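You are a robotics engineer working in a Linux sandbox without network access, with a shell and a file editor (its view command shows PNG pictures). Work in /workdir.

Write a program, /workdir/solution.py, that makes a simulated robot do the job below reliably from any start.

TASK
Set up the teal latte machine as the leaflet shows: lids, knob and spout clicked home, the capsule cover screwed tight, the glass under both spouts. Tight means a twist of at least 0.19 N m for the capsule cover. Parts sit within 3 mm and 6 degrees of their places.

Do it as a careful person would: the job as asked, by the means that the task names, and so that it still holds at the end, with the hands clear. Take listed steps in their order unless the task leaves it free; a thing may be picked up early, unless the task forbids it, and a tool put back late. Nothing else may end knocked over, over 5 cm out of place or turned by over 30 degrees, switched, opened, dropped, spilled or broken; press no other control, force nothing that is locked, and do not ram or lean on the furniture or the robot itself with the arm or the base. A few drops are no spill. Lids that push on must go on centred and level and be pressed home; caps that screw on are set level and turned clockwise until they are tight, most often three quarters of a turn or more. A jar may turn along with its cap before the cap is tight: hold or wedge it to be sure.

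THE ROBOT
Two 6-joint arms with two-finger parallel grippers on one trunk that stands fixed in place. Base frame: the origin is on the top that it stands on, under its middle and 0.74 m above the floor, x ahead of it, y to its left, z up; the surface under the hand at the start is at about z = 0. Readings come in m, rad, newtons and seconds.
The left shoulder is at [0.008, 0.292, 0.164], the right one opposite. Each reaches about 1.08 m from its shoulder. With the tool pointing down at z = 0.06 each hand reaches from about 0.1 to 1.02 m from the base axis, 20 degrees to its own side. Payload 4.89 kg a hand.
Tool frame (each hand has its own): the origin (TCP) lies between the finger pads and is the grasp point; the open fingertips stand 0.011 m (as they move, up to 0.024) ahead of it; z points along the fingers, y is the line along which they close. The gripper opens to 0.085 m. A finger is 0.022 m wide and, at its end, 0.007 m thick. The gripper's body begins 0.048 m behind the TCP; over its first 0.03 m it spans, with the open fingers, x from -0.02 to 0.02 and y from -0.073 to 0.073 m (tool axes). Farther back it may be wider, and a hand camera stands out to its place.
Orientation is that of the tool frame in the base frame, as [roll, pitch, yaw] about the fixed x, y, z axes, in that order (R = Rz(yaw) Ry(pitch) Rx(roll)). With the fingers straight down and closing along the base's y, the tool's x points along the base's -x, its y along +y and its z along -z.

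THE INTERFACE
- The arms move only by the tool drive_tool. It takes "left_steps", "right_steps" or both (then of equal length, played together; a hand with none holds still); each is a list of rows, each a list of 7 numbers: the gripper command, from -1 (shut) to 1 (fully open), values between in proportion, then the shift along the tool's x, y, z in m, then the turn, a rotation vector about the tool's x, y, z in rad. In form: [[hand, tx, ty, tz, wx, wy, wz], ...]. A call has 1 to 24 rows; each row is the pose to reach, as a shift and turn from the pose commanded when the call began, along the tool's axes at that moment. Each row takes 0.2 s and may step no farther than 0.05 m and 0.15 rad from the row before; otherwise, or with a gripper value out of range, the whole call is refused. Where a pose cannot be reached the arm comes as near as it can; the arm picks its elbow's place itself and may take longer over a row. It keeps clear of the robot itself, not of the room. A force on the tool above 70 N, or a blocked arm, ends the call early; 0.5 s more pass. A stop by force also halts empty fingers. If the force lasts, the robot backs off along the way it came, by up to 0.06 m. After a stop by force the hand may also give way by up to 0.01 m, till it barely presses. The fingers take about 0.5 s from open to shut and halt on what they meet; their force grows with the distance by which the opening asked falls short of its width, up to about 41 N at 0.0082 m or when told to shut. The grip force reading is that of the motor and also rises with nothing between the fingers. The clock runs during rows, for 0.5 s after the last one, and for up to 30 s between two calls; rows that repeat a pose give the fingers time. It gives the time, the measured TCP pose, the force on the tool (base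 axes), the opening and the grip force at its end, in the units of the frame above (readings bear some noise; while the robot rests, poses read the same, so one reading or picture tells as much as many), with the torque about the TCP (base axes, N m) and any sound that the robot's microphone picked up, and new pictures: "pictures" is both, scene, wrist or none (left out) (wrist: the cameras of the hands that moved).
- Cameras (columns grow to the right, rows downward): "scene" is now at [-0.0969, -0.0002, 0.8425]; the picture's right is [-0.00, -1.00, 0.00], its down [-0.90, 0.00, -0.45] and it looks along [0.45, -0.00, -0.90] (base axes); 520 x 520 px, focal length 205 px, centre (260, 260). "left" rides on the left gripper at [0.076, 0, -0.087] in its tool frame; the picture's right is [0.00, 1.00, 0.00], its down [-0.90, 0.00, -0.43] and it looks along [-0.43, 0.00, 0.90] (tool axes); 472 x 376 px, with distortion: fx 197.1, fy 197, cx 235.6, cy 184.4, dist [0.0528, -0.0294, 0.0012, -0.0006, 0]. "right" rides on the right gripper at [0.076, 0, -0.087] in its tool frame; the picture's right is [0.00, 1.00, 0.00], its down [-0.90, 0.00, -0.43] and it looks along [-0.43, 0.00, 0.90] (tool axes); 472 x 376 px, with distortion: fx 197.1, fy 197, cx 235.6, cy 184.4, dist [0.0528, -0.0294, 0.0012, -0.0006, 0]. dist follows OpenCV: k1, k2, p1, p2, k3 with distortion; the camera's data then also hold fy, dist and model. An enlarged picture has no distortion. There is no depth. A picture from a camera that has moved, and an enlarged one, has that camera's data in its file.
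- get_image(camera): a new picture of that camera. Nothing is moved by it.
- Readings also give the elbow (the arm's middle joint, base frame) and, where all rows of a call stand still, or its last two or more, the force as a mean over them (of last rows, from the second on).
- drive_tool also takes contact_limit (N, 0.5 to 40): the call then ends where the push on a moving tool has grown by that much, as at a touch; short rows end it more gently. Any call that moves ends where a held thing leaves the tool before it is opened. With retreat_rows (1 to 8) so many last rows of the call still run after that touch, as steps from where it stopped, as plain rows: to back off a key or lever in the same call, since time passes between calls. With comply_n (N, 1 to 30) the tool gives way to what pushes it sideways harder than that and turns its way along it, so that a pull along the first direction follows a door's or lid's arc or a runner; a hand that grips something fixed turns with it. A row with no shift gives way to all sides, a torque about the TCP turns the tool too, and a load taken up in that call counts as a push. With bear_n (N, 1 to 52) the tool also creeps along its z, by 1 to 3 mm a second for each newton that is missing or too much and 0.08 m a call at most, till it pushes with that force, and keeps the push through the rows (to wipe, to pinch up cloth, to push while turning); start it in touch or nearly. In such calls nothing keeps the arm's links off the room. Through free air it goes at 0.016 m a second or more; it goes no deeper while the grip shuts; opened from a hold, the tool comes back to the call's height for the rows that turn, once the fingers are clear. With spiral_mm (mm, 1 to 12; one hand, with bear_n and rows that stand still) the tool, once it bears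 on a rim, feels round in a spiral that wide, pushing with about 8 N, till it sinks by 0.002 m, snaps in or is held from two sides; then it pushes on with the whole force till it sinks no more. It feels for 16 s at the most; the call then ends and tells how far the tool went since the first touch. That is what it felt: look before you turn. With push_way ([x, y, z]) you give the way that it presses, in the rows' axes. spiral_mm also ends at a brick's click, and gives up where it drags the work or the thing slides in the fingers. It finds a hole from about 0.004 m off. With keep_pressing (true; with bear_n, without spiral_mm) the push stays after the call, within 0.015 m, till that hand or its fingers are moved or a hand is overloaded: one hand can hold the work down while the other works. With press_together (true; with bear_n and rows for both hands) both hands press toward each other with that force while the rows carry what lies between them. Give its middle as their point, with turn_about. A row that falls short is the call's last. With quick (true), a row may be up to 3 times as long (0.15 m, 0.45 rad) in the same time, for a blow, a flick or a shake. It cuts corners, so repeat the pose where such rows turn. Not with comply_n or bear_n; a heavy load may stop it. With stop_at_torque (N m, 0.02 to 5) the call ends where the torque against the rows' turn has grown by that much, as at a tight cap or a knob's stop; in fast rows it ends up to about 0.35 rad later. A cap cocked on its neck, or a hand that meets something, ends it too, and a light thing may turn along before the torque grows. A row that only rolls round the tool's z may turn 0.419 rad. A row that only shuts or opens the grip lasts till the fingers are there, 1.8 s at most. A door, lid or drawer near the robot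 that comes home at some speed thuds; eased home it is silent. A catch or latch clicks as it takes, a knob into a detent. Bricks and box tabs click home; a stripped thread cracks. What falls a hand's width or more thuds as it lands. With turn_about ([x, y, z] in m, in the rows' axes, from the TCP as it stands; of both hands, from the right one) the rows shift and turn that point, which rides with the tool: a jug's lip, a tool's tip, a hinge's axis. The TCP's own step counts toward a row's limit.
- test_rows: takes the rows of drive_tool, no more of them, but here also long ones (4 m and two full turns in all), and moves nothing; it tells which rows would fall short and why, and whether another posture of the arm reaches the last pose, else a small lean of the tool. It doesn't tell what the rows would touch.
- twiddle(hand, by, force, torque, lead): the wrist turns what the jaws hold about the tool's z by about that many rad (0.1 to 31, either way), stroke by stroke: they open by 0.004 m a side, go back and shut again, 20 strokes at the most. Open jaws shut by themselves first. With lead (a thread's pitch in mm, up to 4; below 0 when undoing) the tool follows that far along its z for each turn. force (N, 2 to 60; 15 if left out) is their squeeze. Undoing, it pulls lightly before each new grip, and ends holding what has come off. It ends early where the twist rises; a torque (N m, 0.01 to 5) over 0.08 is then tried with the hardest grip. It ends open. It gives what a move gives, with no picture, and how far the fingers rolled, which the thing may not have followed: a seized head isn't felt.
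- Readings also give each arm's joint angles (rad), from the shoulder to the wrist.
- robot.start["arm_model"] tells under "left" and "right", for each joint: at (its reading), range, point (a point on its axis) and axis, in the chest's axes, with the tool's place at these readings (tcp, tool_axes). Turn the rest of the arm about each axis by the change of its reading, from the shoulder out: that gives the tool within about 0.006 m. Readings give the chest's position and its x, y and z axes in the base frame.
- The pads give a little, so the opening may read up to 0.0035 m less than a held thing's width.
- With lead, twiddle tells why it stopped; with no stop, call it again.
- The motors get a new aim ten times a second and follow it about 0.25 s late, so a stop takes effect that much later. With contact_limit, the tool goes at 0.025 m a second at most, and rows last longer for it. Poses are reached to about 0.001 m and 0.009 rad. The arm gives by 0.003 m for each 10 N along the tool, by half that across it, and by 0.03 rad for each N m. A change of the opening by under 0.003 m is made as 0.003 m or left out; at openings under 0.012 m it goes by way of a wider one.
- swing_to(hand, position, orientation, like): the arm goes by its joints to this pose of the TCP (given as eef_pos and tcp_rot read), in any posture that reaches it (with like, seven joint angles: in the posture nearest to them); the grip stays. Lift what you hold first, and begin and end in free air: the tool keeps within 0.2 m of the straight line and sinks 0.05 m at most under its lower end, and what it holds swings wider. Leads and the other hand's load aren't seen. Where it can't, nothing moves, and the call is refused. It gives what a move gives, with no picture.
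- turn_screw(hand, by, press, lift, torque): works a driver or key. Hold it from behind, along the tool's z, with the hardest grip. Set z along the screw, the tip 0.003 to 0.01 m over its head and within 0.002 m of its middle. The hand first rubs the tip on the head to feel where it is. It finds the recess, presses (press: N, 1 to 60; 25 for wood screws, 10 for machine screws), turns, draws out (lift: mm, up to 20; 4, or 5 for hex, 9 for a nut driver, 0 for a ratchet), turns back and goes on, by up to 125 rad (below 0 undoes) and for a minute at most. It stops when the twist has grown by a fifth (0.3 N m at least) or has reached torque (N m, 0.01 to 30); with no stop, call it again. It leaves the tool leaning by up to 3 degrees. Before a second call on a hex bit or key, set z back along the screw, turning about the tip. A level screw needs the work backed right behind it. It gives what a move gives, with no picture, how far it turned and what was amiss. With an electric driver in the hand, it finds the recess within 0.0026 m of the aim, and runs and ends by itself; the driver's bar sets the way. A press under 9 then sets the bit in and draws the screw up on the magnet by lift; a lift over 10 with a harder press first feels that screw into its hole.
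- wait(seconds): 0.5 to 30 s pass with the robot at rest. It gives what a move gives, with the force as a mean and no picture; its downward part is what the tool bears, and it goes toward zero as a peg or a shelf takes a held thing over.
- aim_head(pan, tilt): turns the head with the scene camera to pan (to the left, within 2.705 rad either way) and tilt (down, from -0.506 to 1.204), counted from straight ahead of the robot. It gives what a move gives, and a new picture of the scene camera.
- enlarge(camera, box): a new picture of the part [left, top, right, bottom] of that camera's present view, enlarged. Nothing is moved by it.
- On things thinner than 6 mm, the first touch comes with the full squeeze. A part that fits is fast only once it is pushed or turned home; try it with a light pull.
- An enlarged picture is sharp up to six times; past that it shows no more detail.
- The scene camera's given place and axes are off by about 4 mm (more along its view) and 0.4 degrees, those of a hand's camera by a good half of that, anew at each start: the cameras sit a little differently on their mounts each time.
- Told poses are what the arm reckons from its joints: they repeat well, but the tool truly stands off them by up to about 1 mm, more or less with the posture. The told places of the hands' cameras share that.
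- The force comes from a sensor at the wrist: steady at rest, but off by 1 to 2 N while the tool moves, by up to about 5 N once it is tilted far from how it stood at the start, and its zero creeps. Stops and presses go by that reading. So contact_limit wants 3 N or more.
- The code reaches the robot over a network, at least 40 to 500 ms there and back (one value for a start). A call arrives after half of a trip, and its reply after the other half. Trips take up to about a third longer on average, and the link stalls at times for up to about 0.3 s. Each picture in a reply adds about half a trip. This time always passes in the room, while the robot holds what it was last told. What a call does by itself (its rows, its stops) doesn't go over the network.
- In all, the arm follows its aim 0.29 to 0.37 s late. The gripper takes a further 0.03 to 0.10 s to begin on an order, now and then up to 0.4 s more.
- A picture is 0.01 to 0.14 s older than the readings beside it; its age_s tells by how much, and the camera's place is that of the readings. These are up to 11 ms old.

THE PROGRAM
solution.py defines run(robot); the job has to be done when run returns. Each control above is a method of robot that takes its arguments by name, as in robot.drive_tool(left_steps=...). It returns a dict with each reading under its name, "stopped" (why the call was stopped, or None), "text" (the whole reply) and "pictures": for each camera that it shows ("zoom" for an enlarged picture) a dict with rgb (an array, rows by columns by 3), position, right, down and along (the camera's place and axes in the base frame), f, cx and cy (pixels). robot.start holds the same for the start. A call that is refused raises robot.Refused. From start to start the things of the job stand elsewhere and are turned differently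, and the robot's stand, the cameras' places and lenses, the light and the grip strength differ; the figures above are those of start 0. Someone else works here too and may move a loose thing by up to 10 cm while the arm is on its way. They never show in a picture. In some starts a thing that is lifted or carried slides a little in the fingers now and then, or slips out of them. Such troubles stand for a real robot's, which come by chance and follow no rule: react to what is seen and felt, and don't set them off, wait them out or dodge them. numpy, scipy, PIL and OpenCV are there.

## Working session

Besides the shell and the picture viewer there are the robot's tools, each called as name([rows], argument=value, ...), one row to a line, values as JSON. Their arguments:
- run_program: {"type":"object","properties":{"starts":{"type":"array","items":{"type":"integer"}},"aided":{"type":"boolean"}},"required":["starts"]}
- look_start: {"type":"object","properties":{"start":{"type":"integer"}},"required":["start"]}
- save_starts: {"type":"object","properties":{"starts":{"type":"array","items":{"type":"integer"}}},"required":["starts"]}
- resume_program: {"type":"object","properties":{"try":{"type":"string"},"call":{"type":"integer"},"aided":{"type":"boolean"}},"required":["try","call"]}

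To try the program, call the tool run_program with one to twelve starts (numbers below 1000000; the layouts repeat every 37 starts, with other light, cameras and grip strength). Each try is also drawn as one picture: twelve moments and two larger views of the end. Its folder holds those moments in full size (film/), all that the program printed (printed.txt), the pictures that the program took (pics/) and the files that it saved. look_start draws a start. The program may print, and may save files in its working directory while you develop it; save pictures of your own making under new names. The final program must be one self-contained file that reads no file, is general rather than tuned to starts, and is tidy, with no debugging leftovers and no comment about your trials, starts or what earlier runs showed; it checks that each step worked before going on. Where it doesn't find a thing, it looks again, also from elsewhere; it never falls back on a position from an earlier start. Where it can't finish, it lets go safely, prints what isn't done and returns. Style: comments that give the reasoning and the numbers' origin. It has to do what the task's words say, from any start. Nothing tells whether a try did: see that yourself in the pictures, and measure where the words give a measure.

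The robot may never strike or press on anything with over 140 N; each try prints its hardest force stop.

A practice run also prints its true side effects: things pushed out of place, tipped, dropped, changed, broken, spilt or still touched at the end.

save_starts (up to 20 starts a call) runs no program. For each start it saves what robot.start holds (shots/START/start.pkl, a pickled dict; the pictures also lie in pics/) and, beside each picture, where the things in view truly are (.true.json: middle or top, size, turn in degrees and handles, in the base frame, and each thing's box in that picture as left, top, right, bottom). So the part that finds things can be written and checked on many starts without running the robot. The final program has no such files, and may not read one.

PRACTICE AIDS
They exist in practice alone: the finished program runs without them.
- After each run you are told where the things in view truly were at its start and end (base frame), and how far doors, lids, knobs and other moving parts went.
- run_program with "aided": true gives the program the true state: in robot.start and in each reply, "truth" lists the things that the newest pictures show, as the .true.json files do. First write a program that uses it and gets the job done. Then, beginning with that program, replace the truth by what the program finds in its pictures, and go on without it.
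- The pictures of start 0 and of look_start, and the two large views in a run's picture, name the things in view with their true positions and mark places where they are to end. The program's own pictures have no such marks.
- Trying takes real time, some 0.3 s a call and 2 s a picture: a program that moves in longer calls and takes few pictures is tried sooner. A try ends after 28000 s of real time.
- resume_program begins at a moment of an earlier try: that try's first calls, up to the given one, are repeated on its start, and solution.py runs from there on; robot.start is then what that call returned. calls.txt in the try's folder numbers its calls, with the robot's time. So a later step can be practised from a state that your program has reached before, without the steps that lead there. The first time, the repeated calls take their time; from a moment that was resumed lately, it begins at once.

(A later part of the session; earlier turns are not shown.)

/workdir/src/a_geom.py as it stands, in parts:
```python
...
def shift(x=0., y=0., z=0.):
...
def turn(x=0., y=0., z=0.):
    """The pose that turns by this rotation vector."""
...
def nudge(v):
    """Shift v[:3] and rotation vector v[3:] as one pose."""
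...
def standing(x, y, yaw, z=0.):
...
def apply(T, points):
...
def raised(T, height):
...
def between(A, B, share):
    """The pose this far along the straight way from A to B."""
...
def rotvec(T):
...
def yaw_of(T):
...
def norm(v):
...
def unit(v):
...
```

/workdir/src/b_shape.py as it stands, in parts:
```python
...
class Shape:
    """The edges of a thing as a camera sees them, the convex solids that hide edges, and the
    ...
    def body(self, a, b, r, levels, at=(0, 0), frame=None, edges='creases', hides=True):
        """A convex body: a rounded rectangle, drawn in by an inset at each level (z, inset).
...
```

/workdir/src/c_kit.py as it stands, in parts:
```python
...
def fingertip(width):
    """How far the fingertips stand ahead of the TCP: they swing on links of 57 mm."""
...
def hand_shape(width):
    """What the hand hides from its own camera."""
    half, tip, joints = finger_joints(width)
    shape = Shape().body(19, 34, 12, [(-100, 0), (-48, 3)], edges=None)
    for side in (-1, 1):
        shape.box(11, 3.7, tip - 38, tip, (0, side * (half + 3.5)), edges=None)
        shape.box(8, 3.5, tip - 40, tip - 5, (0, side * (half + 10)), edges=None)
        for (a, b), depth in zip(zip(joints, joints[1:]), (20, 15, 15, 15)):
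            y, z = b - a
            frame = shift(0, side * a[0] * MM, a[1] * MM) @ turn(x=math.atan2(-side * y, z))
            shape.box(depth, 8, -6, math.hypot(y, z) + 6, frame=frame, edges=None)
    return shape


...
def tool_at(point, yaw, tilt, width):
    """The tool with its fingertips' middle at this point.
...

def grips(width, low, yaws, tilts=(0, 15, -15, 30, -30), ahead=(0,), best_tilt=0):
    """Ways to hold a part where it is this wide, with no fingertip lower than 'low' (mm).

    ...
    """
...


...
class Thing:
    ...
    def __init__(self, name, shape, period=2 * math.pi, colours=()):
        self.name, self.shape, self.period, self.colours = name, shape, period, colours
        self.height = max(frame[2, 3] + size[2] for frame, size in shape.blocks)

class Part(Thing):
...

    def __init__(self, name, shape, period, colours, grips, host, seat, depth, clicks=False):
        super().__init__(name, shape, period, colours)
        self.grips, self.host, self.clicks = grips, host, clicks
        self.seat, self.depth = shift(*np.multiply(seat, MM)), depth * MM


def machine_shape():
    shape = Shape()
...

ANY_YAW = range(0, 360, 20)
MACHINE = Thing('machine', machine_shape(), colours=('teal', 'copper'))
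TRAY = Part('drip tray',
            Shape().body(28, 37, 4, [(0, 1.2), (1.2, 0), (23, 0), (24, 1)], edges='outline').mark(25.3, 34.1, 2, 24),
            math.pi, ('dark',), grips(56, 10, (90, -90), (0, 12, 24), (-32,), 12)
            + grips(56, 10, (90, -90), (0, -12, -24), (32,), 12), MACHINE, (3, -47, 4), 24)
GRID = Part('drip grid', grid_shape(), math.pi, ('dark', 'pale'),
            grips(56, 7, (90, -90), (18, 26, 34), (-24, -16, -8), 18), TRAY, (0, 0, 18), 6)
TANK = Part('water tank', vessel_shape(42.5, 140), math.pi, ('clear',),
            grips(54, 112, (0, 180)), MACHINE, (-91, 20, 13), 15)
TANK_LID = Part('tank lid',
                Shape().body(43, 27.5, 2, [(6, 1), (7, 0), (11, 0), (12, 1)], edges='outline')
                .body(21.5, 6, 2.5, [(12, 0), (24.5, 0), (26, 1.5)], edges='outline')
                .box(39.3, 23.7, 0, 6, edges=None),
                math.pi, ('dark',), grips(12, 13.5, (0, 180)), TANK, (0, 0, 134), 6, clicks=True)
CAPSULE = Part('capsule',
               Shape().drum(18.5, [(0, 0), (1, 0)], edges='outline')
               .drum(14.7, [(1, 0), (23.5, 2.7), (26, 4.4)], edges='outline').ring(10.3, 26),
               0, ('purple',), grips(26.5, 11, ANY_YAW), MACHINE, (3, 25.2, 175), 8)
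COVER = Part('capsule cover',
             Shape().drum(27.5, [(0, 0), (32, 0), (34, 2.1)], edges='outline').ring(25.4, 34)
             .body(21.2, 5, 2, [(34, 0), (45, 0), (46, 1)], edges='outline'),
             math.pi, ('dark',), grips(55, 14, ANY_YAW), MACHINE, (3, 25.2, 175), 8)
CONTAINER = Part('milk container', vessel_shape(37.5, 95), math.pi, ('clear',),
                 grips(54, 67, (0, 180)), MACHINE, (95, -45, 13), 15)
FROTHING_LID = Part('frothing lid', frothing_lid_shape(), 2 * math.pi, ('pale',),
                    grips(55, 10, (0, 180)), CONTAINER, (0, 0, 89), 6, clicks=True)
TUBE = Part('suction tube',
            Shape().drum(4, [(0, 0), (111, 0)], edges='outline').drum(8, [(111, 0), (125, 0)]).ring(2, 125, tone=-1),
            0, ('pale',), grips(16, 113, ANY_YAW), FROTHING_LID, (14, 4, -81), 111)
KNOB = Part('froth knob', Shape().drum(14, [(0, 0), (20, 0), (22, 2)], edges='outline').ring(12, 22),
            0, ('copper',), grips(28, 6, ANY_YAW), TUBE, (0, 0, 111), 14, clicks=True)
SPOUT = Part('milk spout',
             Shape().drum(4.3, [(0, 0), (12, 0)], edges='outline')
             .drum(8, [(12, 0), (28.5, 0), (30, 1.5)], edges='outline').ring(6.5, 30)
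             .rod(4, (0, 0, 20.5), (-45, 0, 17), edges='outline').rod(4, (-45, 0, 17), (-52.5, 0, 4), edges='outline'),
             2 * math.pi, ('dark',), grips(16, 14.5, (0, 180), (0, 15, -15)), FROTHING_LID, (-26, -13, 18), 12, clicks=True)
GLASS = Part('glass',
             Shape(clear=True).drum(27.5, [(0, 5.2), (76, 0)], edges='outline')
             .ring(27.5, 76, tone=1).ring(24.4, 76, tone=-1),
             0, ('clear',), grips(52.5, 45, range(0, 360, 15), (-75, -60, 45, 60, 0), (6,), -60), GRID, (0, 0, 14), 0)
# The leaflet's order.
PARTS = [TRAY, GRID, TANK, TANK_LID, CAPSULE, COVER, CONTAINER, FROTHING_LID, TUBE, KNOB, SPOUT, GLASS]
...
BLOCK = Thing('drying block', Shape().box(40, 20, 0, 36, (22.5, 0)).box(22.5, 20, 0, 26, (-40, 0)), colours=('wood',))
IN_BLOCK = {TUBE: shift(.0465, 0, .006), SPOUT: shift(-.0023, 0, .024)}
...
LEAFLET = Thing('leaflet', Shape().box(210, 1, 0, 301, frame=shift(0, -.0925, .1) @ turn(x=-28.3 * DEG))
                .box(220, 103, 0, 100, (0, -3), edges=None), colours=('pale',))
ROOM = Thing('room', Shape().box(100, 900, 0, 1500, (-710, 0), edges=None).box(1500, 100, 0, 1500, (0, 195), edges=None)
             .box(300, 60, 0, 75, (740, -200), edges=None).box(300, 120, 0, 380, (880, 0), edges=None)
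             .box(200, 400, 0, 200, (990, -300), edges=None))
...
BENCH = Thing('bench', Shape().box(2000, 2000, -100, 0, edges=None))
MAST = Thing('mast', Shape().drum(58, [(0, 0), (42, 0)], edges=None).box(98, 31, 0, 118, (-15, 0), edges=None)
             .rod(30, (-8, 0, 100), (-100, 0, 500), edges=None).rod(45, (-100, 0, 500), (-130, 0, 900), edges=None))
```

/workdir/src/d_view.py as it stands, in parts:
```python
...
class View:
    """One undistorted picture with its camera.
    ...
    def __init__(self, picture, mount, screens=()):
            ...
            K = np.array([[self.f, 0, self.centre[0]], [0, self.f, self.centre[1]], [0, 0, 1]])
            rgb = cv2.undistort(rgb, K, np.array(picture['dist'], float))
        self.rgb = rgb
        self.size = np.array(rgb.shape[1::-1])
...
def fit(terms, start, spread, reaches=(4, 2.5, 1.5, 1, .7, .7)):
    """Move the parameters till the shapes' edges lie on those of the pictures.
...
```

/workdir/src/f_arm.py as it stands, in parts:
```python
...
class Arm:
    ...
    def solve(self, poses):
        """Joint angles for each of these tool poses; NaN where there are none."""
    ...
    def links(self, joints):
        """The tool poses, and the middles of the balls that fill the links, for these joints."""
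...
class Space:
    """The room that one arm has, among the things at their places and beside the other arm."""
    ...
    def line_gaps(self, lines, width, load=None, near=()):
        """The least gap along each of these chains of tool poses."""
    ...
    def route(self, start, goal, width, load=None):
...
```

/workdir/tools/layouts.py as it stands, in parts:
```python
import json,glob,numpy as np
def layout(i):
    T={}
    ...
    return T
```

View /workdir/pics/m.png

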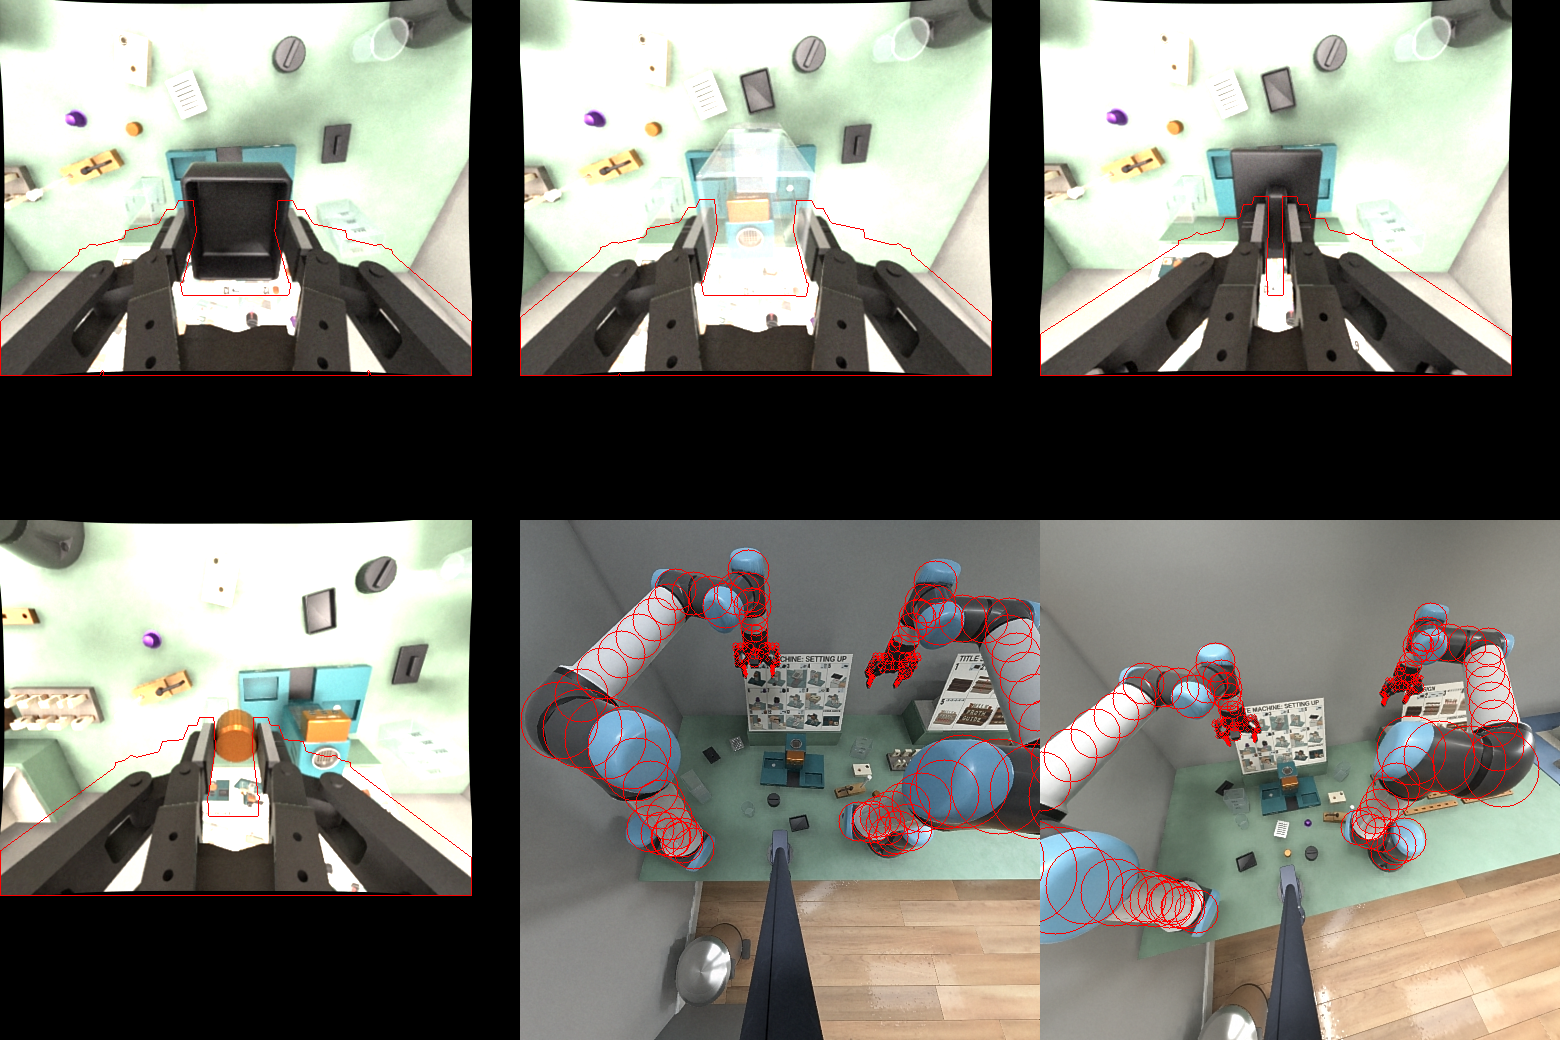

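```bash
cd /workdir && python3 - <<'E'
s=open('src/c_kit.py').read()
s=s.replace('''    shape = Shape().body(19, 34, 12, [(-100, 0), (-48, 3)], edges=None)
    for side in (-1, 1):
        shape.box(11, 3.7, tip - 38, tip, (0, side * (half + 3.5)), edges=None)
        shape.box(8, 3.5, tip - 40, tip - 5, (0, side * (half + 10)), edges=None)
        for (a, b), depth in zip(zip(joints, joints[1:]), (20, 15, 15, 15)):''','''    shape = Shape().body(18, 34, 12, [(-100, 0), (-50, 4)], edges=None)
    for side in (-1, 1):
        shape.box(10.5, 3.3, tip - 38, tip - 1, (0, side * (half + 4)), edges=None)
        shape.box(8, 3, tip - 40, tip - 6, (0, side * (half + 10)), edges=None)
        for (a, b), depth in zip(zip(joints, joints[1:]), (18, 13, 13, 13)):''')
s=s.replace("shape.box(depth, 8, -6, math.hypot(y, z) + 6, frame=frame, edges=None)","shape.box(depth, 6, -3, math.hypot(y, z) + 3, frame=frame, edges=None)")
s=s.replace("self.height = max(frame[2, 3] + size[2] for frame, size in shape.blocks)","self.height = shape.samples[:, 2].max(initial=0)")
s=s.replace('''def grips(width, low, yaws, tilts=(0, 15, -15, 30, -30), ahead=(0,), best_tilt=0):''','''def grips(width, low, yaws=(0,), tilts=(0, 15, -15, 30, -30), ahead=(0,), best_tilt=0):''')
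s=s.replace("ANY_YAW = range(0, 360, 20)\n","").replace(", ANY_YAW)",")")
s=s.replace("grips(56, 10, (90, -90), (0, 12, 24), (-32,), 12)\n            + grips(56, 10, (90, -90), (0, -12, -24), (32,), 12)","grips(56, 10, (90,), (12, 20, 28), (-32,), 12)\n            + grips(56, 10, (90,), (0,), (32, -32), 24)")
s=s.replace("grips(56, 7, (90, -90), (18, 26, 34), (-24, -16, -8), 18)","grips(56, 7, (90,), (12, 18, 26, 34), (-24, -16, -8), 18)")
s=s.replace("grips(54, 112, (0, 180))","grips(54, 112)").replace("grips(12, 13.5, (0, 180))","grips(12, 13.5)").replace("grips(54, 67, (0, 180))","grips(54, 67)")
s=s.replace("grips(52.5, 45, range(0, 360, 15), (-75, -60, 45, 60, 0), (6,), -60)","grips(52.5, 45, (0,), (-75, -60, -45, 45, 60, 0), best_tilt=-60)")
s=s.replace('''        self.seat, self.depth = shift(*np.multiply(seat, MM)), depth * MM
''','''        self.seat, self.depth = shift(*np.multiply(seat, MM)), depth * MM
        # The turns that make no difference to a grip or to the seat.
        self.turns = [turn(z=a) for a in np.arange(0, 6.28, 15 * DEG if round_ or not period else period)]
''').replace("seat, depth, clicks=False):","seat, depth, clicks=False, round_=False):").replace("grips(55, 14), MACHINE, (3, 25.2, 175), 8)","grips(55, 14, tilts=(0, 20, -20)), MACHINE, (3, 25.2, 175), 8, round_=True)")
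open('src/c_kit.py','w').write(s)
s=open('src/d_view.py').read()
s=s.replace('''            rgb = cv2.undistort(rgb, K, np.array(picture['dist'], float))
''','''            maps = cv2.initUndistortRectifyMap(K, np.array(picture['dist'], float), None, K,
                                               rgb.shape[1::-1], cv2.CV_32FC1)
            rgb = cv2.remap(rgb, *maps, cv2.INTER_LINEAR, borderMode=cv2.BORDER_REPLICATE)
''')
open('src/d_view.py','w').write(s)
E
cat > src/g_cell.py <<'E'


# -------------------------------------------------------------- the robot

class Trouble(Exception):
    """A step has not worked; the text tells what was seen or felt."""


class Hand(Arm):
    """An arm with its latest readings, its camera, and what it holds."""

    def __init__(self, side, start):
        super().__init__(start['arm_model'][side]['point'][0])
        self.side = side
        self.opening = .085
        self.load = None
        self.read(start)
        self.camera = Camera(side, start['pictures'][side], self.pose)

    def read(self, reply):
        self.pose = shift(*reply[self.side + '_eef_pos'])
        self.pose[:3, :3] = Rotation.from_euler('xyz', reply[self.side + '_tcp_rot']).as_matrix()
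        self.joints = np.delete(reply[self.side + '_joint angles'], 2)
        self.width = float(np.clip(reply[self.side + '_gripper_width'], 0, .085))
        self.force = np.array(reply[self.side + '_contact_force'], float)
        self.moment = np.array(reply[self.side + '_moment'], float)


class Camera:
    """A camera's whole view, and how it rides on its carrier."""

    def __init__(self, name, picture, carrier):
        self.name = name
        self.mount = np.zeros(6)
        self.whole = View(picture, self.mount)
        self.on_carrier = inv(carrier) @ self.whole.told

    def box_around(self, points, carrier, margin):
        """The part of the view that shows these points, with a margin (m) round them."""
        in_camera = apply(inv(carrier @ self.on_carrier), points)
        pixels, size = self.whole.pixels(in_camera), self.whole.size
        pad = margin * self.whole.f / max(in_camera[:, 2].min(), .05)
        low, high = np.clip(pixels.min(0) - pad, 0, size), np.clip(pixels.max(0) + pad, 0, size)
        # Enlarging by more than six shows no more detail.
        span = size * np.clip(((high - low) / size).max(), 1 / 6, 1)
        corner = np.clip((low + high - span) / 2, 0, size - span)
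        return [int(round(edge)) for edge in (*corner, *(corner + span))]


def eased(length):
    """Stops from 0 to 1 along a way that is this many full steps long, slower at both ends."""
    speeds = [min(1., .35 * (k + 1)) for k in range(int(length / 2) + 3)]
    count = next(n for n in range(1, len(speeds) + 1) if 2 * sum(speeds[:n]) >= length)
    steps = np.array(speeds[:count] + speeds[count - 1::-1])
    return np.cumsum(steps) / steps.sum()


class Cell:
    """The robot, and where the things are thought to be."""

    def __init__(self, robot):
        self.robot = robot
        self.hands = [Hand('left', robot.start), Hand('right', robot.start)]
        self.scene = Camera('scene', robot.start['pictures']['scene'], np.eye(4))
        self.places = {BENCH: np.eye(4), MAST: np.eye(4)}

    def call(self, control, **arguments):
        reply = getattr(self.robot, control)(**arguments)
        for hand in self.hands:
            hand.read(reply)
        return reply

    def other(self, hand):
        return self.hands[hand is self.hands[0]]

    def space(self, hand, places=None, other_joints=None):
        other = self.other(hand)
        return Space(hand, self.places if places is None else places, other,
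                     other.joints if other_joints is None else other_joints)

    def drive(self, hand, poses, **options):
        """Play these tool poses as rows. Gives the last reply, at the first stop at the latest."""
        origin = hand.pose
        for first in range(0, len(poses), 24):
            steps = [inv(origin) @ pose for pose in poses[first:first + 24]]
            rows = [[hand.opening / .0425 - 1, *map(float, step[:3, 3]), *map(float, rotvec(step))] for step in steps]
            reply = self.call('drive_tool', **{hand.side + '_steps': rows}, **options)
            if reply['stopped']:
                break
            origin = origin @ steps[-1]
        return reply

    def line(self, hand, goal, step=.02, **options):
        """Go straight to the goal, by at most this step (m) a row."""
        way = inv(hand.pose) @ goal
        length = max(norm(way[:3, 3]) / step, norm(rotvec(way)) / .1)
        return self.drive(hand, [between(hand.pose, goal, share) for share in eased(length)], **options)

    def go(self, hand, goal, step=.02, **options):
        """Go straight to the goal, where nothing should be in the way."""
        reply = self.line(hand, goal, step, **options)
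        if reply['stopped']:
            raise Trouble(f'the {hand.side} hand was stopped: {reply["stopped"]}')

    def settle(self, hand, goal, point=(0, 0, 0), within=.2 * MM):
        """Work off what the joints' play leaves between the goal and this point of the tool."""
        for _ in range(5):
            if norm((apply(goal, point) - apply(hand.pose, point))[:2]) < within:
                break
            self.go(hand, goal)

    def jaws(self, hand, opening):
        hand.opening = float(np.clip(opening, 0, .085))
        self.drive(hand, [hand.pose] * 2)

    def travel(self, hand, goal):
        """Go to this tool pose, or to these joint angles, by a way that is clear of everything."""
        joints = goal if goal.ndim == 1 else hand.solve(goal)[0]
        if np.abs(joints - hand.joints).max() < .01:
            return
        way = self.space(hand).route(hand.joints, joints, hand.width, hand.load) if np.isfinite(joints).all() else None
        if way is None:
            raise Trouble(f'no free way for the {hand.side} hand')
        poses = hand.links(way)[0]
        # Rows may step 0.05 m and 0.15 rad; a load is carried more gently.
        lengths = [max(norm(b[:3, 3] - a[:3, 3]) / (.03 if hand.load else .04), norm(rotvec(inv(a) @ b)) / .125)
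                   for a, b in zip(poses, poses[1:])]
        along = np.r_[0, np.cumsum(lengths)]
        stops = eased(along[-1]) * along[-1]
        reply = self.drive(hand, hand.links(np.transpose([np.interp(stops, along, q) for q in way.T]))[0])
        if reply['stopped']:
            raise Trouble(f'the {hand.side} hand was stopped: {reply["stopped"]}')
        if norm(hand.pose[:3, 3] - poses[-1, :3, 3]) > .01:
            raise Trouble(f'the {hand.side} hand fell short of its goal')

    def screens(self):
        """All that may hide an edge from a camera."""
        out = [(thing.shape, pose) for thing, pose in self.places.items() if thing not in (BENCH, ROOM)]
        for hand in self.hands:
            out.append((hand_shape(round(hand.width, 3)), hand.pose))
            if hand.load:
                out.append((hand.load[0].shape, hand.pose @ hand.load[1]))
        return out

    def look(self, hand, points=None, margin=.012):
        """A picture by this hand's camera (None: the scene camera), enlarged to these points."""
        camera = hand.camera if hand else self.scene
        if points is None:
            picture = self.call('get_image', camera=camera.name)['pictures'][camera.name]
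        else:
            box = camera.box_around(points, hand.pose if hand else np.eye(4), margin)
            picture = self.call('enlarge', camera=camera.name, box=box)['pictures']['zoom']
        return View(picture, camera.mount, self.screens())
E
cat > src/h_job.py <<'E'


# ---------------------------------------------------------------- the job

Plan = namedtuple('Plan', 'cost hand rest tool width goal')

# How far a thing may be from where it is thought to be: shift (m) and turn (rad), in its own axes.
ON_BENCH = np.array([4 * MM, 4 * MM, .5 * MM, .1 * DEG, .1 * DEG, 3 * DEG])
STUCK = np.array([3 * MM, 3 * MM, .7 * MM, 1.5 * DEG, 1.5 * DEG, 3 * DEG])
IN_SEAT = np.array([1.5 * MM, 1.5 * MM, .5 * MM, .1 * DEG, .1 * DEG, .7 * DEG])
IN_HAND = np.array([1.5 * MM, 1.5 * MM, .7 * MM, 1 * DEG, 1 * DEG, 1 * DEG])
# Room between each finger and a part, on the way to it and from it.
PLAY = 6 * MM


def refit(views, thing, pose, spread, reaches=(5, 3, 2, 1.2, .8, .8)):
    """The thing's pose by these views, and the share of its edges that they show there."""
    terms = [(view, thing.shape, lambda x, seen=inv(view.pose) @ pose: seen @ nudge(x)) for view in views]
    x, met, _ = fit(terms, np.zeros(6), spread, reaches)
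    return pose @ nudge(x), met


def chain(corners, count=3):
    """Poses along the straight lines between these."""
    return [corners[0]] + [between(a, b, k / count) for a, b in zip(corners, corners[1:]) for k in range(1, count + 1)]


class Job(Cell):

    def __init__(self, robot):
        super().__init__(robot)
        self.seated = []

    # --- getting to know the bench

    def eye_at(self, hand, point, distance, heading, slant):
        """The tool pose from which the hand's camera looks at this point, this far off the vertical.

        The point is put 15 degrees above the picture's middle, where the fingers don't hide it.
        """
        sight = unit(hand.camera.on_carrier[:3, :3] @ (0, -math.tan(15 * DEG), 1))
        tool = turn(z=heading) @ turn(y=math.pi - slant + math.asin(-sight[0]))
        return shift(*point) @ tool @ shift(*-(hand.camera.on_carrier[:3, 3] + distance * sight))

    def calibrate(self, hand):
        """Find how the hand's camera really sits, from views of the machine from three sides."""
        machine = self.places[MACHINE]
        side = -hand.mirror[1]
        views = []
        for heading, slant in ((0, 25), (-80, 20), (80, 15)):
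            self.travel(hand, self.eye_at(hand, apply(machine, (0, 0, .06)), .33,
                                          yaw_of(machine) + (90 + side * heading) * DEG, slant * DEG))
            self.overviews.append(self.look(hand))
            views.append(self.look(hand, apply(machine, MACHINE.shape.hull)))
        terms = [(view, MACHINE.shape, lambda x, view=view: inv(view.told @ nudge(x[6:])) @ machine @ nudge(x[:6]))
                 for view in views]
        spread = np.r_[5 * MM, 5 * MM, .3 * MM, .03 * DEG, .03 * DEG, 1 * DEG, [2.5 * MM] * 3, [.25 * DEG] * 3]
        x, met, _ = fit(terms, np.r_[np.zeros(6), hand.camera.mount], spread, (8, 6, 4, 3, 2, 1.2, .8, .8))
        if met < .4:
            raise Trouble(f'the {hand.side} camera does not show the machine where it was found')
        hand.camera.mount[:] = x[6:]
        self.places[MACHINE] = machine @ nudge(x[:6])

    # --- planning

    def rests(self, hand):
        """Postures in which an idle arm is out of the way: the hand high, at several headings."""
        postures = np.array([(pan * DEG, lift, elbow, lift + elbow, math.pi / 2, 0)
                             for pan, lift, elbow in ((-5, -.1, 1.45), (20, -.1, 1.2), (-30, -.1, 1.45), (50, 0, 1.))])
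        return postures[self.space(hand, other_joints=np.array([-.5, 0, .5, .5, 1.57, 0])).gaps(postures, .085) > .015]

    def hover(self, part, tool, pose):
        """The tool above its grip, with the fingertips 25 mm higher than the part."""
        return raised(tool, pose[2, 3] + part.height + .025 + .012 - apply(tool, (0, 0, fingertip(.085)))[2])

    def way_in(self, part, goal):
        """A part's poses on its way to a goal: where it is looked at, and on from there."""
        machine = self.places[MACHINE]

        def off(front, height):
            return shift(*machine[:3, :3] @ (0, -front, height)) @ goal

        if goal[2, 3] < 2 * MM:
            return [off(0, .04), off(0, 4 * MM), goal]
        if part is TRAY:
            return [off(.02, .06), off(.02, .028), off(.02, 0)]
        if part is GRID:
            return [off(.02, .04), off(0, .01), goal]
        if part is GLASS:
            return [off(.08, 6 * MM), off(0, 4 * MM), goal]
        return [off(0, part.depth + .04), off(0, part.depth + 4 * MM), goal]

    def plans(self, part, goal, places=None):
        """The ways to take a part from its place to the goal, the best first."""
        places = dict(self.places if places is None else places)
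        pose = places.pop(part)
        out = []
        for hand in self.hands:
            for index, rest in enumerate(self.rests(self.other(hand))):
                space = self.space(hand, places, rest)
                before = len(out)
                for grip in part.grips:
                    tools = [spin @ grip.tool for spin in part.turns]
                    picks = [chain([self.hover(part, pose @ tool, pose), pose @ tool]) for tool in tools]
                    drops = [chain([at @ tool for at in self.way_in(part, goal)], 2)
                             + [self.way_in(part, goal)[-1] @ tool @ shift(z=-.04)] for tool in tools]
                    costs = []
                    for lines, near in ((picks, (BENCH, BLOCK)), (drops, (BENCH, MACHINE, part.host))):
                        gaps = space.line_gaps(lines, grip.width + 2 * PLAY, near=near)
                        joints = hand.solve([line[-1] for line in lines])
                        strain = np.abs(joints[:, 5]) * .15 + np.maximum(np.abs(joints[:, 2] - 1.7) - .7, 0) * 3
                        costs.append(np.where(gaps > 2.5 * MM, .02 / np.maximum(gaps, 1e-4) + strain, np.inf))
                    take, put = (int(np.argmin(cost)) for cost in costs)
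                    cost = costs[0][take] + costs[1][put] + grip.cost + .3 * index
                    if np.isfinite(cost):
                        out.append(Plan(cost, hand, rest, tools[take], grip.width,
                                        goal @ part.turns[put] @ inv(part.turns[take])))
                if min((plan.cost for plan in out[before:]), default=np.inf) < 4:
                    break
        return sorted(out, key=lambda plan: plan.cost)

    # --- taking and placing

    def measure(self, hand, thing, spread, points=None):
        """Look at a thing and put its place right. Gives the share of its edges that show."""
        pose = self.places[thing]
        view = self.look(hand, apply(pose, thing.shape.hull) if points is None else points)
        self.places[thing], met = refit([view], thing, pose, spread)
        return met

    def measure_load(self, hand):
        part, held = hand.load
        view = self.look(hand, apply(hand.pose @ held, part.shape.hull))
        pose, met = refit([view], part, hand.pose @ held, IN_HAND)
        hand.load = part, inv(hand.pose) @ pose
        return met

    def take(self, part, plan):
        hand = plan.hand
        self.travel(self.other(hand), plan.rest)
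        self.jaws(hand, .085)
        self.travel(hand, self.hover(part, self.places[part] @ plan.tool, self.places[part]))
        spread = STUCK if part in IN_BLOCK else ON_BENCH
        if self.measure(hand, part, spread) < .4:
            raise Trouble(f'the {part.name} is not where it was')
        self.jaws(hand, plan.width + 2 * PLAY)
        tool = self.places[part] @ plan.tool
        self.go(hand, self.hover(part, tool, self.places[part]))
        self.go(hand, tool, contact_limit=6)
        if self.measure(hand, part, spread) < .4:
            raise Trouble(f'the {part.name} is not where it was')
        self.settle(hand, self.places[part] @ plan.tool, within=.4 * MM)
        self.jaws(hand, plan.width - (4 * MM if part is CAPSULE else 10 * MM))
        if not -4.5 * MM < hand.width - plan.width < 1.5 * MM:
            raise Trouble(f'the fingers did not meet the {part.name}')
        hand.load = part, inv(hand.pose) @ self.places.pop(part)
        self.go(hand, raised(hand.pose, .05), .012)
        self.measure_load(hand)

    def seat_of(self, part):
        return self.places[part.host] @ part.seat

    def put(self, part, plan):
        hand = plan.hand
        spin = inv(self.seat_of(part)) @ plan.goal
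        spin = turn(z=yaw_of(spin))
        self.travel(hand, self.way_in(part, plan.goal)[0] @ inv(hand.load[1]))
        self.measure_load(hand)
        seat = self.seat_of(part)
        self.measure(hand, part.host, IN_SEAT, apply(seat, [(x, y, part.depth) for x in (-.05, .05) for y in (-.05, .05)]) if part.host is MACHINE else None)
        way = [pose @ inv(hand.load[1]) for pose in self.way_in(part, self.seat_of(part) @ spin)]
        self.go(hand, way[1], .012)
        self.settle(hand, way[1], hand.load[1][:3, 3])
        self.line(hand, raised(way[2], -3 * MM), 2 * MM, contact_limit=5)
        short = hand.pose[2, 3] - way[2][2, 3]
        self.note(part.name, 'short of seat', short * 1e3)
        if part.clicks:
            self.line(hand, raised(way[2], -.016), 2 * MM, contact_limit=40)
            self.note(part.name, 'short after press', (hand.pose[2, 3] - way[2][2, 3]) * 1e3)
        if part is COVER:
            for _ in range(3):
                reply = self.call('twiddle', hand=hand.side, by=6.3, force=25, torque=.3, lead=2)
                self.note(reply['text'])
                if reply['stopped']:
                    break
        self.places[part], hand.load = hand.pose @ hand.load[1], None
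        self.jaws(hand, plan.width + 2 * PLAY)
        self.go(hand, hand.pose @ shift(z=-.045))
        if part is TRAY:
            self.slide_tray(hand)
        self.places[part] = self.seat_of(part) @ spin
        self.jaws(hand, .085)
        self.measure(hand, part, IN_HAND)
        self.note(part.name, 'seated at', (inv(self.seat_of(part) @ spin) @ self.places[part])[:3, 3] * 1e3)
        self.seated.append(part)

    def slide_tray(self, hand):
        machine = self.places[MACHINE]
        self.jaws(hand, 0)

        def tool(y, z):
            return machine @ tool_at((3 * MM, y, z), 90 * DEG, 15 * DEG, 0)

        self.travel(hand, tool(-.119, .06))
        self.go(hand, tool(-.119, .018), contact_limit=6)
        self.line(hand, tool(-.093, .018), 3 * MM, contact_limit=6)
        self.note('pushed to', (inv(machine) @ hand.pose @ shift(z=fingertip(0)))[:3, 3] * 1e3)
        self.go(hand, tool(-.1, .02))
        self.go(hand, tool(-.11, .07))

    def note(self, *text):
        print(*text)

    def work(self):
        self.survey()
        for part in PARTS:
            plans = self.plans(part, self.seat_of(part))
            if not plans:
                raise Trouble(f'no grip for the {part.name}')
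            self.take(part, plans[0])
            self.put(part, plans[0])
        for hand in self.hands:
            self.travel(hand, self.rests(hand)[0])
E
cat > dev/names.py <<'E'
TRUE_NAMES={'teal latte machine':MACHINE,'small drip tray':TRAY,'drip grid':GRID,'tall water tank':TANK,'water tank lid':TANK_LID,'purple coffee capsule':CAPSULE,'capsule cover':COVER,'short milk container':CONTAINER,'frothing lid':FROTHING_LID,'suction tube':TUBE,'froth knob':KNOB,'milk spout':SPOUT,'latte glass':GLASS,'drying block':BLOCK,'leaflet':LEAFLET}
def true_places(truth):
    out={}
    for t in truth:
        th=TRUE_NAMES.get(t['name'])
        if th is None: continue
        z=0 if th in (LEAFLET,MACHINE,BLOCK) else t['foot_top_z'][0]
        P=standing(*t['centre'][:2],t['yaw']*DEG,z)
        if th is SPOUT: P=P@shift(.024)@turn(y=-t['tilt']*DEG)
        out[th]=P
    if BLOCK not in out and TUBE in out:
        out[BLOCK]=out[TUBE]@inv(IN_BLOCK[TUBE]); out[BLOCK][2,3]=0
    if LEAFLET in out: out[ROOM]=out[LEAFLET]
    return out
E
cat > dev/t2.py <<'E'
exec(open('/workdir/tools/dv.py').read()); exec(open('dev/names.py').read())
from layouts import layout
import time
class Fake:
    def __init__(s,i): s.start=pickle.load(open(f'shots/{i}/start.pkl','rb'))
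for i in map(int,sys.argv[1:]):
    j=Job(Fake(i)); j.places.update(true_places(layout(i).values()))
    print('layout',i,[len(j.rests(h)) for h in j.hands], 'start gaps',[j.space(h).gaps(h.joints,.085) for h in j.hands])
    for part in PARTS:
        if part in j.places:
            t=time.time(); P=j.plans(part,j.seat_of(part))
            if P:
                p=P[0]; T=p.goal@p.tool; m=inv(j.places[MACHINE])@T
                print(f'  {part.name:15s} n={len(P):2d} cost {p.cost:5.1f} {p.hand.side:5s} rest {p.rest[0]/DEG:4.0f} tilt {math.asin(T[2,0])/-DEG:4.0f} cam dir {yaw_of(m)/DEG:5.0f} t {time.time()-t:.1f}', 'hands',{q.hand.side for q in P})
            else: print(f'  {part.name:15s} NONE')
        j.places[part]=j.seat_of(part)
E
python3 dev/t2.py 0 1 2 3 4 5 6 7 8 9 10 11
```

```text
layout 0 [3, 4] start gaps [array([0.05]), array([0.05])]
  drip tray       n= 1 cost   2.8 right rest   -5 tilt   12 cam dir   -90 t 0.2 hands {'right'}
  drip grid       n=16 cost   5.3 left  rest   -5 tilt   26 cam dir   -90 t 0.8 hands {'left'}
  water tank      n= 6 cost   1.5 right rest   -5 tilt    0 cam dir    -0 t 0.1 hands {'left', 'right'}
  tank lid        n= 7 cost   1.9 left  rest   -5 tilt    0 cam dir  -180 t 0.1 hands {'left', 'right'}
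  capsule cover   n= 6 cost   1.6 left  rest   -5 tilt    0 cam dir  -135 t 0.3 hands {'left', 'right'}
  milk container  n=11 cost   2.5 right rest   -5 tilt   15 cam dir    -0 t 0.2 hands {'left', 'right'}
  frothing lid    n=10 cost   2.7 left  rest   -5 tilt    0 cam dir    -0 t 0.2 hands {'left', 'right'}
  suction tube    n=10 cost   1.4 left  rest   -5 tilt    0 cam dir  -135 t 0.4 hands {'left', 'right'}
  froth knob      n=29 cost   4.5 left  rest   -5 tilt   15 cam dir  -135 t 1.4 hands {'left', 'right'}
  milk spout      n= 8 cost   2.3 left  rest   -5 tilt    0 cam dir  -180 t 0.1 hands {'left', 'right'}
  glass           n= 8 cost   2.4 left  rest   -5 tilt  -60 cam dir    60 t 0.5 hands {'left', 'right'}
layout 1 [3, 4] start gaps [array([0.05]), array([0.05])]
  drip tray       n= 5 cost   2.3 left  rest   -5 tilt   12 cam dir   -90 t 0.1 hands {'left', 'right'}
  drip grid       n=21 cost   6.6 right rest   -5 tilt   26 cam dir   -90 t 0.8 hands {'left', 'right'}
  water tank      n=12 cost   2.0 left  rest   -5 tilt    0 cam dir  -180 t 0.2 hands {'left', 'right'}
  tank lid        n= 7 cost   1.2 left  rest   -5 tilt    0 cam dir  -180 t 0.1 hands {'left', 'right'}
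  capsule         n=10 cost   1.4 right rest   -5 tilt    0 cam dir   -60 t 0.5 hands {'left', 'right'}
  capsule cover   n= 6 cost   1.6 right rest   -5 tilt    0 cam dir   -60 t 0.3 hands {'left', 'right'}
  milk container  n= 9 cost   3.0 left  rest   -5 tilt  -15 cam dir  -180 t 0.2 hands {'left', 'right'}
  frothing lid    n=12 cost   1.3 left  rest   -5 tilt    0 cam dir  -180 t 0.2 hands {'left', 'right'}
  suction tube    n=10 cost   1.3 right rest   -5 tilt    0 cam dir   -60 t 0.5 hands {'left', 'right'}
  froth knob      n=33 cost   4.0 left  rest   -5 tilt   15 cam dir  -135 t 1.6 hands {'left', 'right'}
  milk spout      n= 8 cost   2.9 right rest   -5 tilt    0 cam dir    -0 t 0.1 hands {'left', 'right'}
  glass           n= 6 cost   3.5 right rest   -5 tilt  -45 cam dir    75 t 0.6 hands {'left', 'right'}
layout 2 [2, 4] start gaps [array([0.02]), array([0.05])]
  drip tray       NONE
  drip grid       n=11 cost   2.8 right rest   20 tilt   26 cam dir   -90 t 0.5 hands {'left', 'right'}
  water tank      n= 9 cost   2.2 left  rest   -5 tilt    0 cam dir  -180 t 0.2 hands {'left', 'right'}
  tank lid        n= 5 cost   2.5 left  rest   -5 tilt    0 cam dir  -180 t 0.1 hands {'left'}
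  capsule         n= 9 cost   1.0 left  rest   -5 tilt    0 cam dir  -120 t 0.5 hands {'left', 'right'}
  capsule cover   n= 5 cost   2.5 left  rest   -5 tilt    0 cam dir  -120 t 0.3 hands {'left', 'right'}
  milk container  n=10 cost   2.5 right rest   20 tilt   15 cam dir    -0 t 0.1 hands {'left', 'right'}
  frothing lid    n= 5 cost   4.1 left  rest   50 tilt    0 cam dir  -180 t 0.5 hands {'left'}
  suction tube    n=10 cost   1.2 left  rest   -5 tilt    0 cam dir  -135 t 0.4 hands {'left', 'right'}
  froth knob      n=15 cost   3.9 left  rest   -5 tilt    0 cam dir  -135 t 0.7 hands {'left', 'right'}
  milk spout      n= 8 cost   2.6 left  rest   -5 tilt    0 cam dir  -180 t 0.1 hands {'left', 'right'}
  glass           n= 9 cost   3.0 left  rest   -5 tilt  -60 cam dir    75 t 0.8 hands {'left', 'right'}
layout 3 [4, 4] start gaps [array([0.05]), array([0.05])]
  drip tray       n= 4 cost   2.9 left  rest   -5 tilt   12 cam dir   -90 t 0.1 hands {'left', 'right'}
  drip grid       n=17 cost   4.6 right rest   50 tilt   26 cam dir   -90 t 0.9 hands {'left', 'right'}
  water tank      n= 4 cost   1.2 left  rest   -5 tilt    0 cam dir  -180 t 0.2 hands {'left'}
  tank lid        n= 8 cost   1.9 left  rest   -5 tilt    0 cam dir  -180 t 0.1 hands {'left', 'right'}
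  capsule         n= 9 cost   2.9 left  rest   -5 tilt  -15 cam dir  -120 t 1.0 hands {'left', 'right'}
  capsule cover   n= 6 cost   1.6 right rest   -5 tilt    0 cam dir   -45 t 0.3 hands {'left', 'right'}
  milk container  n= 9 cost   3.0 right rest   -5 tilt   15 cam dir    -0 t 0.1 hands {'left', 'right'}
  frothing lid    n=14 cost   1.5 left  rest   -5 tilt    0 cam dir    -0 t 0.2 hands {'left', 'right'}
  suction tube    n=10 cost   1.2 left  rest   -5 tilt    0 cam dir  -135 t 0.5 hands {'left', 'right'}
  froth knob      n=10 cost   3.2 right rest   -5 tilt    0 cam dir   -45 t 0.5 hands {'left', 'right'}
  milk spout      n= 8 cost   2.6 right rest   -5 tilt    0 cam dir    -0 t 0.1 hands {'left', 'right'}
  glass           n= 4 cost   3.5 left  rest   -5 tilt  -60 cam dir    75 t 1.3 hands {'left'}
layout 4 [4, 4] start gaps [array([-0.01]), array([0.02])]
  drip tray       n= 4 cost   2.6 left  rest   -5 tilt   12 cam dir   -90 t 0.1 hands {'left', 'right'}
  drip grid       n= 6 cost   5.2 right rest  -30 tilt   34 cam dir   -90 t 0.9 hands {'left', 'right'}
  water tank      n= 9 cost   1.2 left  rest   -5 tilt    0 cam dir   180 t 0.2 hands {'left', 'right'}
  tank lid        n= 5 cost   5.2 left  rest   -5 tilt   30 cam dir   180 t 0.4 hands {'left', 'right'}
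  capsule         n=10 cost   1.1 right rest   -5 tilt    0 cam dir   -45 t 0.5 hands {'left', 'right'}
  capsule cover   n= 6 cost   1.8 left  rest   -5 tilt    0 cam dir  -120 t 0.3 hands {'left', 'right'}
  milk container  n= 6 cost   2.6 right rest   -5 tilt   15 cam dir    -0 t 0.3 hands {'left', 'right'}
  frothing lid    n=14 cost   1.7 left  rest   -5 tilt    0 cam dir   180 t 0.2 hands {'left', 'right'}
  suction tube    n=10 cost   1.4 left  rest   -5 tilt    0 cam dir  -135 t 0.4 hands {'left', 'right'}
  froth knob      n=10 cost   3.7 right rest   -5 tilt    0 cam dir   -45 t 0.5 hands {'left', 'right'}
  milk spout      n= 8 cost   2.8 left  rest   -5 tilt    0 cam dir   180 t 0.1 hands {'left', 'right'}
layout 5 [3, 4] start gaps [array([0.05]), array([0.01])]
  drip tray       n= 4 cost   4.0 right rest   -5 tilt   12 cam dir   -90 t 0.1 hands {'left', 'right'}
  drip grid       n=11 cost   3.7 left  rest   -5 tilt   26 cam dir   -90 t 0.3 hands {'left', 'right'}
  water tank      n=11 cost   1.4 left  rest   -5 tilt    0 cam dir  -180 t 0.2 hands {'left', 'right'}
  tank lid        n= 8 cost   1.2 right rest   -5 tilt    0 cam dir    -0 t 0.1 hands {'left', 'right'}
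  capsule         n=10 cost   1.1 left  rest   -5 tilt    0 cam dir  -120 t 0.5 hands {'left', 'right'}
  capsule cover   n= 6 cost   3.1 left  rest   -5 tilt  -20 cam dir  -120 t 0.4 hands {'left', 'right'}
  milk container  n=10 cost   2.2 right rest   -5 tilt   15 cam dir    -0 t 0.1 hands {'left', 'right'}
  frothing lid    n=16 cost   2.0 left  rest   -5 tilt    0 cam dir  -180 t 0.2 hands {'left', 'right'}
  suction tube    n= 9 cost   1.2 right rest   -5 tilt    0 cam dir   -60 t 0.5 hands {'left', 'right'}
  froth knob      n=10 cost   3.3 left  rest   -5 tilt    0 cam dir  -135 t 0.5 hands {'left', 'right'}
  milk spout      n= 8 cost   2.4 left  rest   -5 tilt    0 cam dir  -180 t 0.1 hands {'left', 'right'}
layout 6 [4, 4] start gaps [array([0.05]), array([0.05])]
  drip tray       NONE
  drip grid       n= 4 cost   4.4 right rest   50 tilt   26 cam dir   -90 t 0.8 hands {'right'}
  water tank      n= 8 cost   1.3 left  rest   -5 tilt    0 cam dir   180 t 0.1 hands {'left', 'right'}
  tank lid        n=13 cost   1.1 left  rest   -5 tilt    0 cam dir   180 t 0.2 hands {'left', 'right'}
  capsule         n=10 cost   1.6 left  rest   -5 tilt    0 cam dir  -120 t 0.5 hands {'left', 'right'}
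  capsule cover   n= 6 cost   2.0 right rest   -5 tilt    0 cam dir   -45 t 0.3 hands {'left', 'right'}
  milk container  n= 8 cost   2.4 right rest   -5 tilt   15 cam dir    -0 t 0.1 hands {'left', 'right'}
  frothing lid    n=10 cost   2.3 right rest   -5 tilt    0 cam dir   180 t 0.2 hands {'left', 'right'}
  suction tube    n=10 cost   1.2 left  rest   -5 tilt    0 cam dir  -135 t 0.5 hands {'left', 'right'}
  froth knob      n=10 cost   3.3 left  rest   -5 tilt    0 cam dir  -135 t 0.5 hands {'left', 'right'}
  milk spout      n= 8 cost   2.4 left  rest   -5 tilt    0 cam dir   180 t 0.1 hands {'left', 'right'}
  glass           n= 6 cost   3.7 right rest   -5 tilt  -45 cam dir    75 t 0.6 hands {'left', 'right'}
layout 7 [3, 4] start gaps [array([0.05]), array([0.05])]
  drip tray       n= 3 cost   2.8 right rest   -5 tilt   20 cam dir   -90 t 0.2 hands {'right'}
  drip grid       n=14 cost   2.9 left  rest   -5 tilt   26 cam dir   -90 t 0.3 hands {'left', 'right'}
  water tank      n=11 cost   1.3 left  rest   -5 tilt    0 cam dir   180 t 0.2 hands {'left', 'right'}
  tank lid        n=10 cost   1.2 right rest   -5 tilt    0 cam dir    -0 t 0.1 hands {'left', 'right'}
  capsule         n=10 cost   1.2 left  rest   -5 tilt    0 cam dir  -120 t 0.5 hands {'left', 'right'}
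  capsule cover   n= 6 cost   1.5 right rest   -5 tilt    0 cam dir   -45 t 0.3 hands {'left', 'right'}
  milk container  n=10 cost   2.9 left  rest   -5 tilt  -15 cam dir  -180 t 0.1 hands {'left', 'right'}
  frothing lid    n= 9 cost   2.0 right rest   -5 tilt    0 cam dir    -0 t 0.2 hands {'left', 'right'}
  suction tube    n=10 cost   1.2 left  rest   -5 tilt    0 cam dir  -135 t 0.5 hands {'left', 'right'}
  froth knob      n=27 cost   4.4 left  rest   20 tilt   15 cam dir  -135 t 1.7 hands {'left', 'right'}
  milk spout      n= 8 cost   2.5 left  rest   -5 tilt    0 cam dir   180 t 0.1 hands {'left', 'right'}
  glass           n=12 cost   3.0 left  rest   -5 tilt  -60 cam dir    75 t 1.2 hands {'left', 'right'}
layout 8 [3, 3] start gaps [array([0.05]), array([0.01])]
  drip tray       NONE
  drip grid       n= 9 cost   5.5 left  rest   -5 tilt   26 cam dir   -90 t 0.8 hands {'left'}
  water tank      n=10 cost   1.3 right rest   -5 tilt    0 cam dir    -0 t 0.1 hands {'left', 'right'}
  tank lid        n= 8 cost   2.3 left  rest   -5 tilt    0 cam dir  -180 t 0.1 hands {'left', 'right'}
  capsule         n=10 cost   1.4 left  rest   -5 tilt    0 cam dir  -135 t 0.5 hands {'left', 'right'}
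  capsule cover   n= 4 cost   3.7 right rest   20 tilt  -20 cam dir   -90 t 0.6 hands {'right'}
  milk container  n= 6 cost   3.1 right rest   -5 tilt  -15 cam dir   180 t 0.2 hands {'left', 'right'}
  frothing lid    n=10 cost   1.6 left  rest   -5 tilt    0 cam dir  -180 t 0.2 hands {'left', 'right'}
  suction tube    n=10 cost   2.5 left  rest   -5 tilt   15 cam dir  -165 t 0.5 hands {'left', 'right'}
  froth knob      n=26 cost   4.9 right rest   -5 tilt   15 cam dir   -60 t 1.7 hands {'left', 'right'}
  milk spout      n= 6 cost   2.6 left  rest   20 tilt    0 cam dir  -180 t 0.2 hands {'left', 'right'}
  glass           n= 8 cost  13.3 left  rest   -5 tilt   45 cam dir  -135 t 1.8 hands {'left'}
layout 9 [3, 4] start gaps [array([0.05]), array([0.03])]
  drip tray       n= 6 cost   1.9 right rest   -5 tilt   12 cam dir   -90 t 0.1 hands {'left', 'right'}
  drip grid       n=14 cost   2.9 right rest   -5 tilt   26 cam dir   -90 t 0.3 hands {'left', 'right'}
  water tank      n=10 cost   1.3 right rest   -5 tilt    0 cam dir    -0 t 0.1 hands {'left', 'right'}
  tank lid        n=11 cost   1.1 left  rest   -5 tilt    0 cam dir   180 t 0.2 hands {'left', 'right'}
  capsule         n=10 cost   1.0 left  rest   -5 tilt    0 cam dir  -135 t 0.5 hands {'left', 'right'}
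  capsule cover   n= 6 cost   2.2 right rest   -5 tilt    0 cam dir   -60 t 0.3 hands {'left', 'right'}
  milk container  n= 6 cost   2.6 right rest   -5 tilt   15 cam dir    -0 t 0.2 hands {'left', 'right'}
  frothing lid    n= 9 cost   2.5 right rest   -5 tilt    0 cam dir   180 t 0.2 hands {'left', 'right'}
  suction tube    n=10 cost   1.5 left  rest   -5 tilt    0 cam dir  -135 t 0.5 hands {'left', 'right'}
  froth knob      n=32 cost   4.4 left  rest   -5 tilt   15 cam dir  -135 t 1.7 hands {'left', 'right'}
  milk spout      n= 6 cost   2.5 left  rest   -5 tilt    0 cam dir   180 t 0.1 hands {'left', 'right'}
  glass           n= 8 cost   2.3 left  rest   -5 tilt  -60 cam dir    60 t 0.6 hands {'left', 'right'}
layout 10 [3, 3] start gaps [array([0.05]), array([0.05])]
  drip tray       n= 2 cost   1.8 right rest   -5 tilt   12 cam dir   -90 t 0.2 hands {'right'}
  drip grid       n= 7 cost   2.8 right rest   -5 tilt   26 cam dir   -90 t 0.4 hands {'right'}
  water tank      n= 9 cost   1.2 left  rest   -5 tilt    0 cam dir  -180 t 0.1 hands {'left', 'right'}
  tank lid        n= 3 cost   1.4 left  rest   -5 tilt    0 cam dir  -180 t 0.2 hands {'left'}
  capsule         n=10 cost   1.7 right rest   -5 tilt    0 cam dir   -45 t 0.4 hands {'left', 'right'}
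  capsule cover   n= 6 cost   1.5 right rest   -5 tilt    0 cam dir   -45 t 0.3 hands {'left', 'right'}
  milk container  n=10 cost   2.6 left  rest   -5 tilt  -15 cam dir   180 t 0.1 hands {'left', 'right'}
  frothing lid    n=10 cost   1.8 right rest   -5 tilt    0 cam dir    -0 t 0.2 hands {'left', 'right'}
  suction tube    n= 9 cost   2.6 right rest   -5 tilt  -15 cam dir   -15 t 0.4 hands {'left', 'right'}
  froth knob      n=20 cost   4.0 left  rest   -5 tilt    0 cam dir  -135 t 0.9 hands {'left', 'right'}
  milk spout      n= 4 cost   3.4 right rest   -5 tilt    0 cam dir    -0 t 0.1 hands {'left', 'right'}
  glass           n=13 cost   3.0 right rest   50 tilt  -60 cam dir    45 t 1.1 hands {'left', 'right'}
layout 11 [4, 4] start gaps [array([0.02]), array([0.01])]
  drip tray       NONE
  water tank      n= 9 cost   1.5 left  rest   -5 tilt    0 cam dir  -180 t 0.1 hands {'left', 'right'}
  capsule         n=10 cost   1.0 right rest   -5 tilt    0 cam dir   -45 t 0.5 hands {'left', 'right'}
  capsule cover   n= 6 cost   1.7 right rest   -5 tilt    0 cam dir   -45 t 0.3 hands {'left', 'right'}
  milk container  n=10 cost   3.0 right rest   -5 tilt   15 cam dir    -0 t 0.1 hands {'left', 'right'}
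  frothing lid    n= 6 cost   1.6 right rest   -5 tilt    0 cam dir    -0 t 0.2 hands {'left', 'right'}
  suction tube    n=10 cost   1.2 left  rest   -5 tilt    0 cam dir  -135 t 0.5 hands {'left', 'right'}
  froth knob      n=10 cost   3.5 right rest   -5 tilt    0 cam dir   -60 t 0.5 hands {'left', 'right'}
  milk spout      n= 8 cost   2.5 left  rest   -5 tilt    0 cam dir  -180 t 0.1 hands {'left', 'right'}
  glass           n=16 cost   4.2 left  rest   -5 tilt  -60 cam dir    75 t 2.2 hands {'left'}
```

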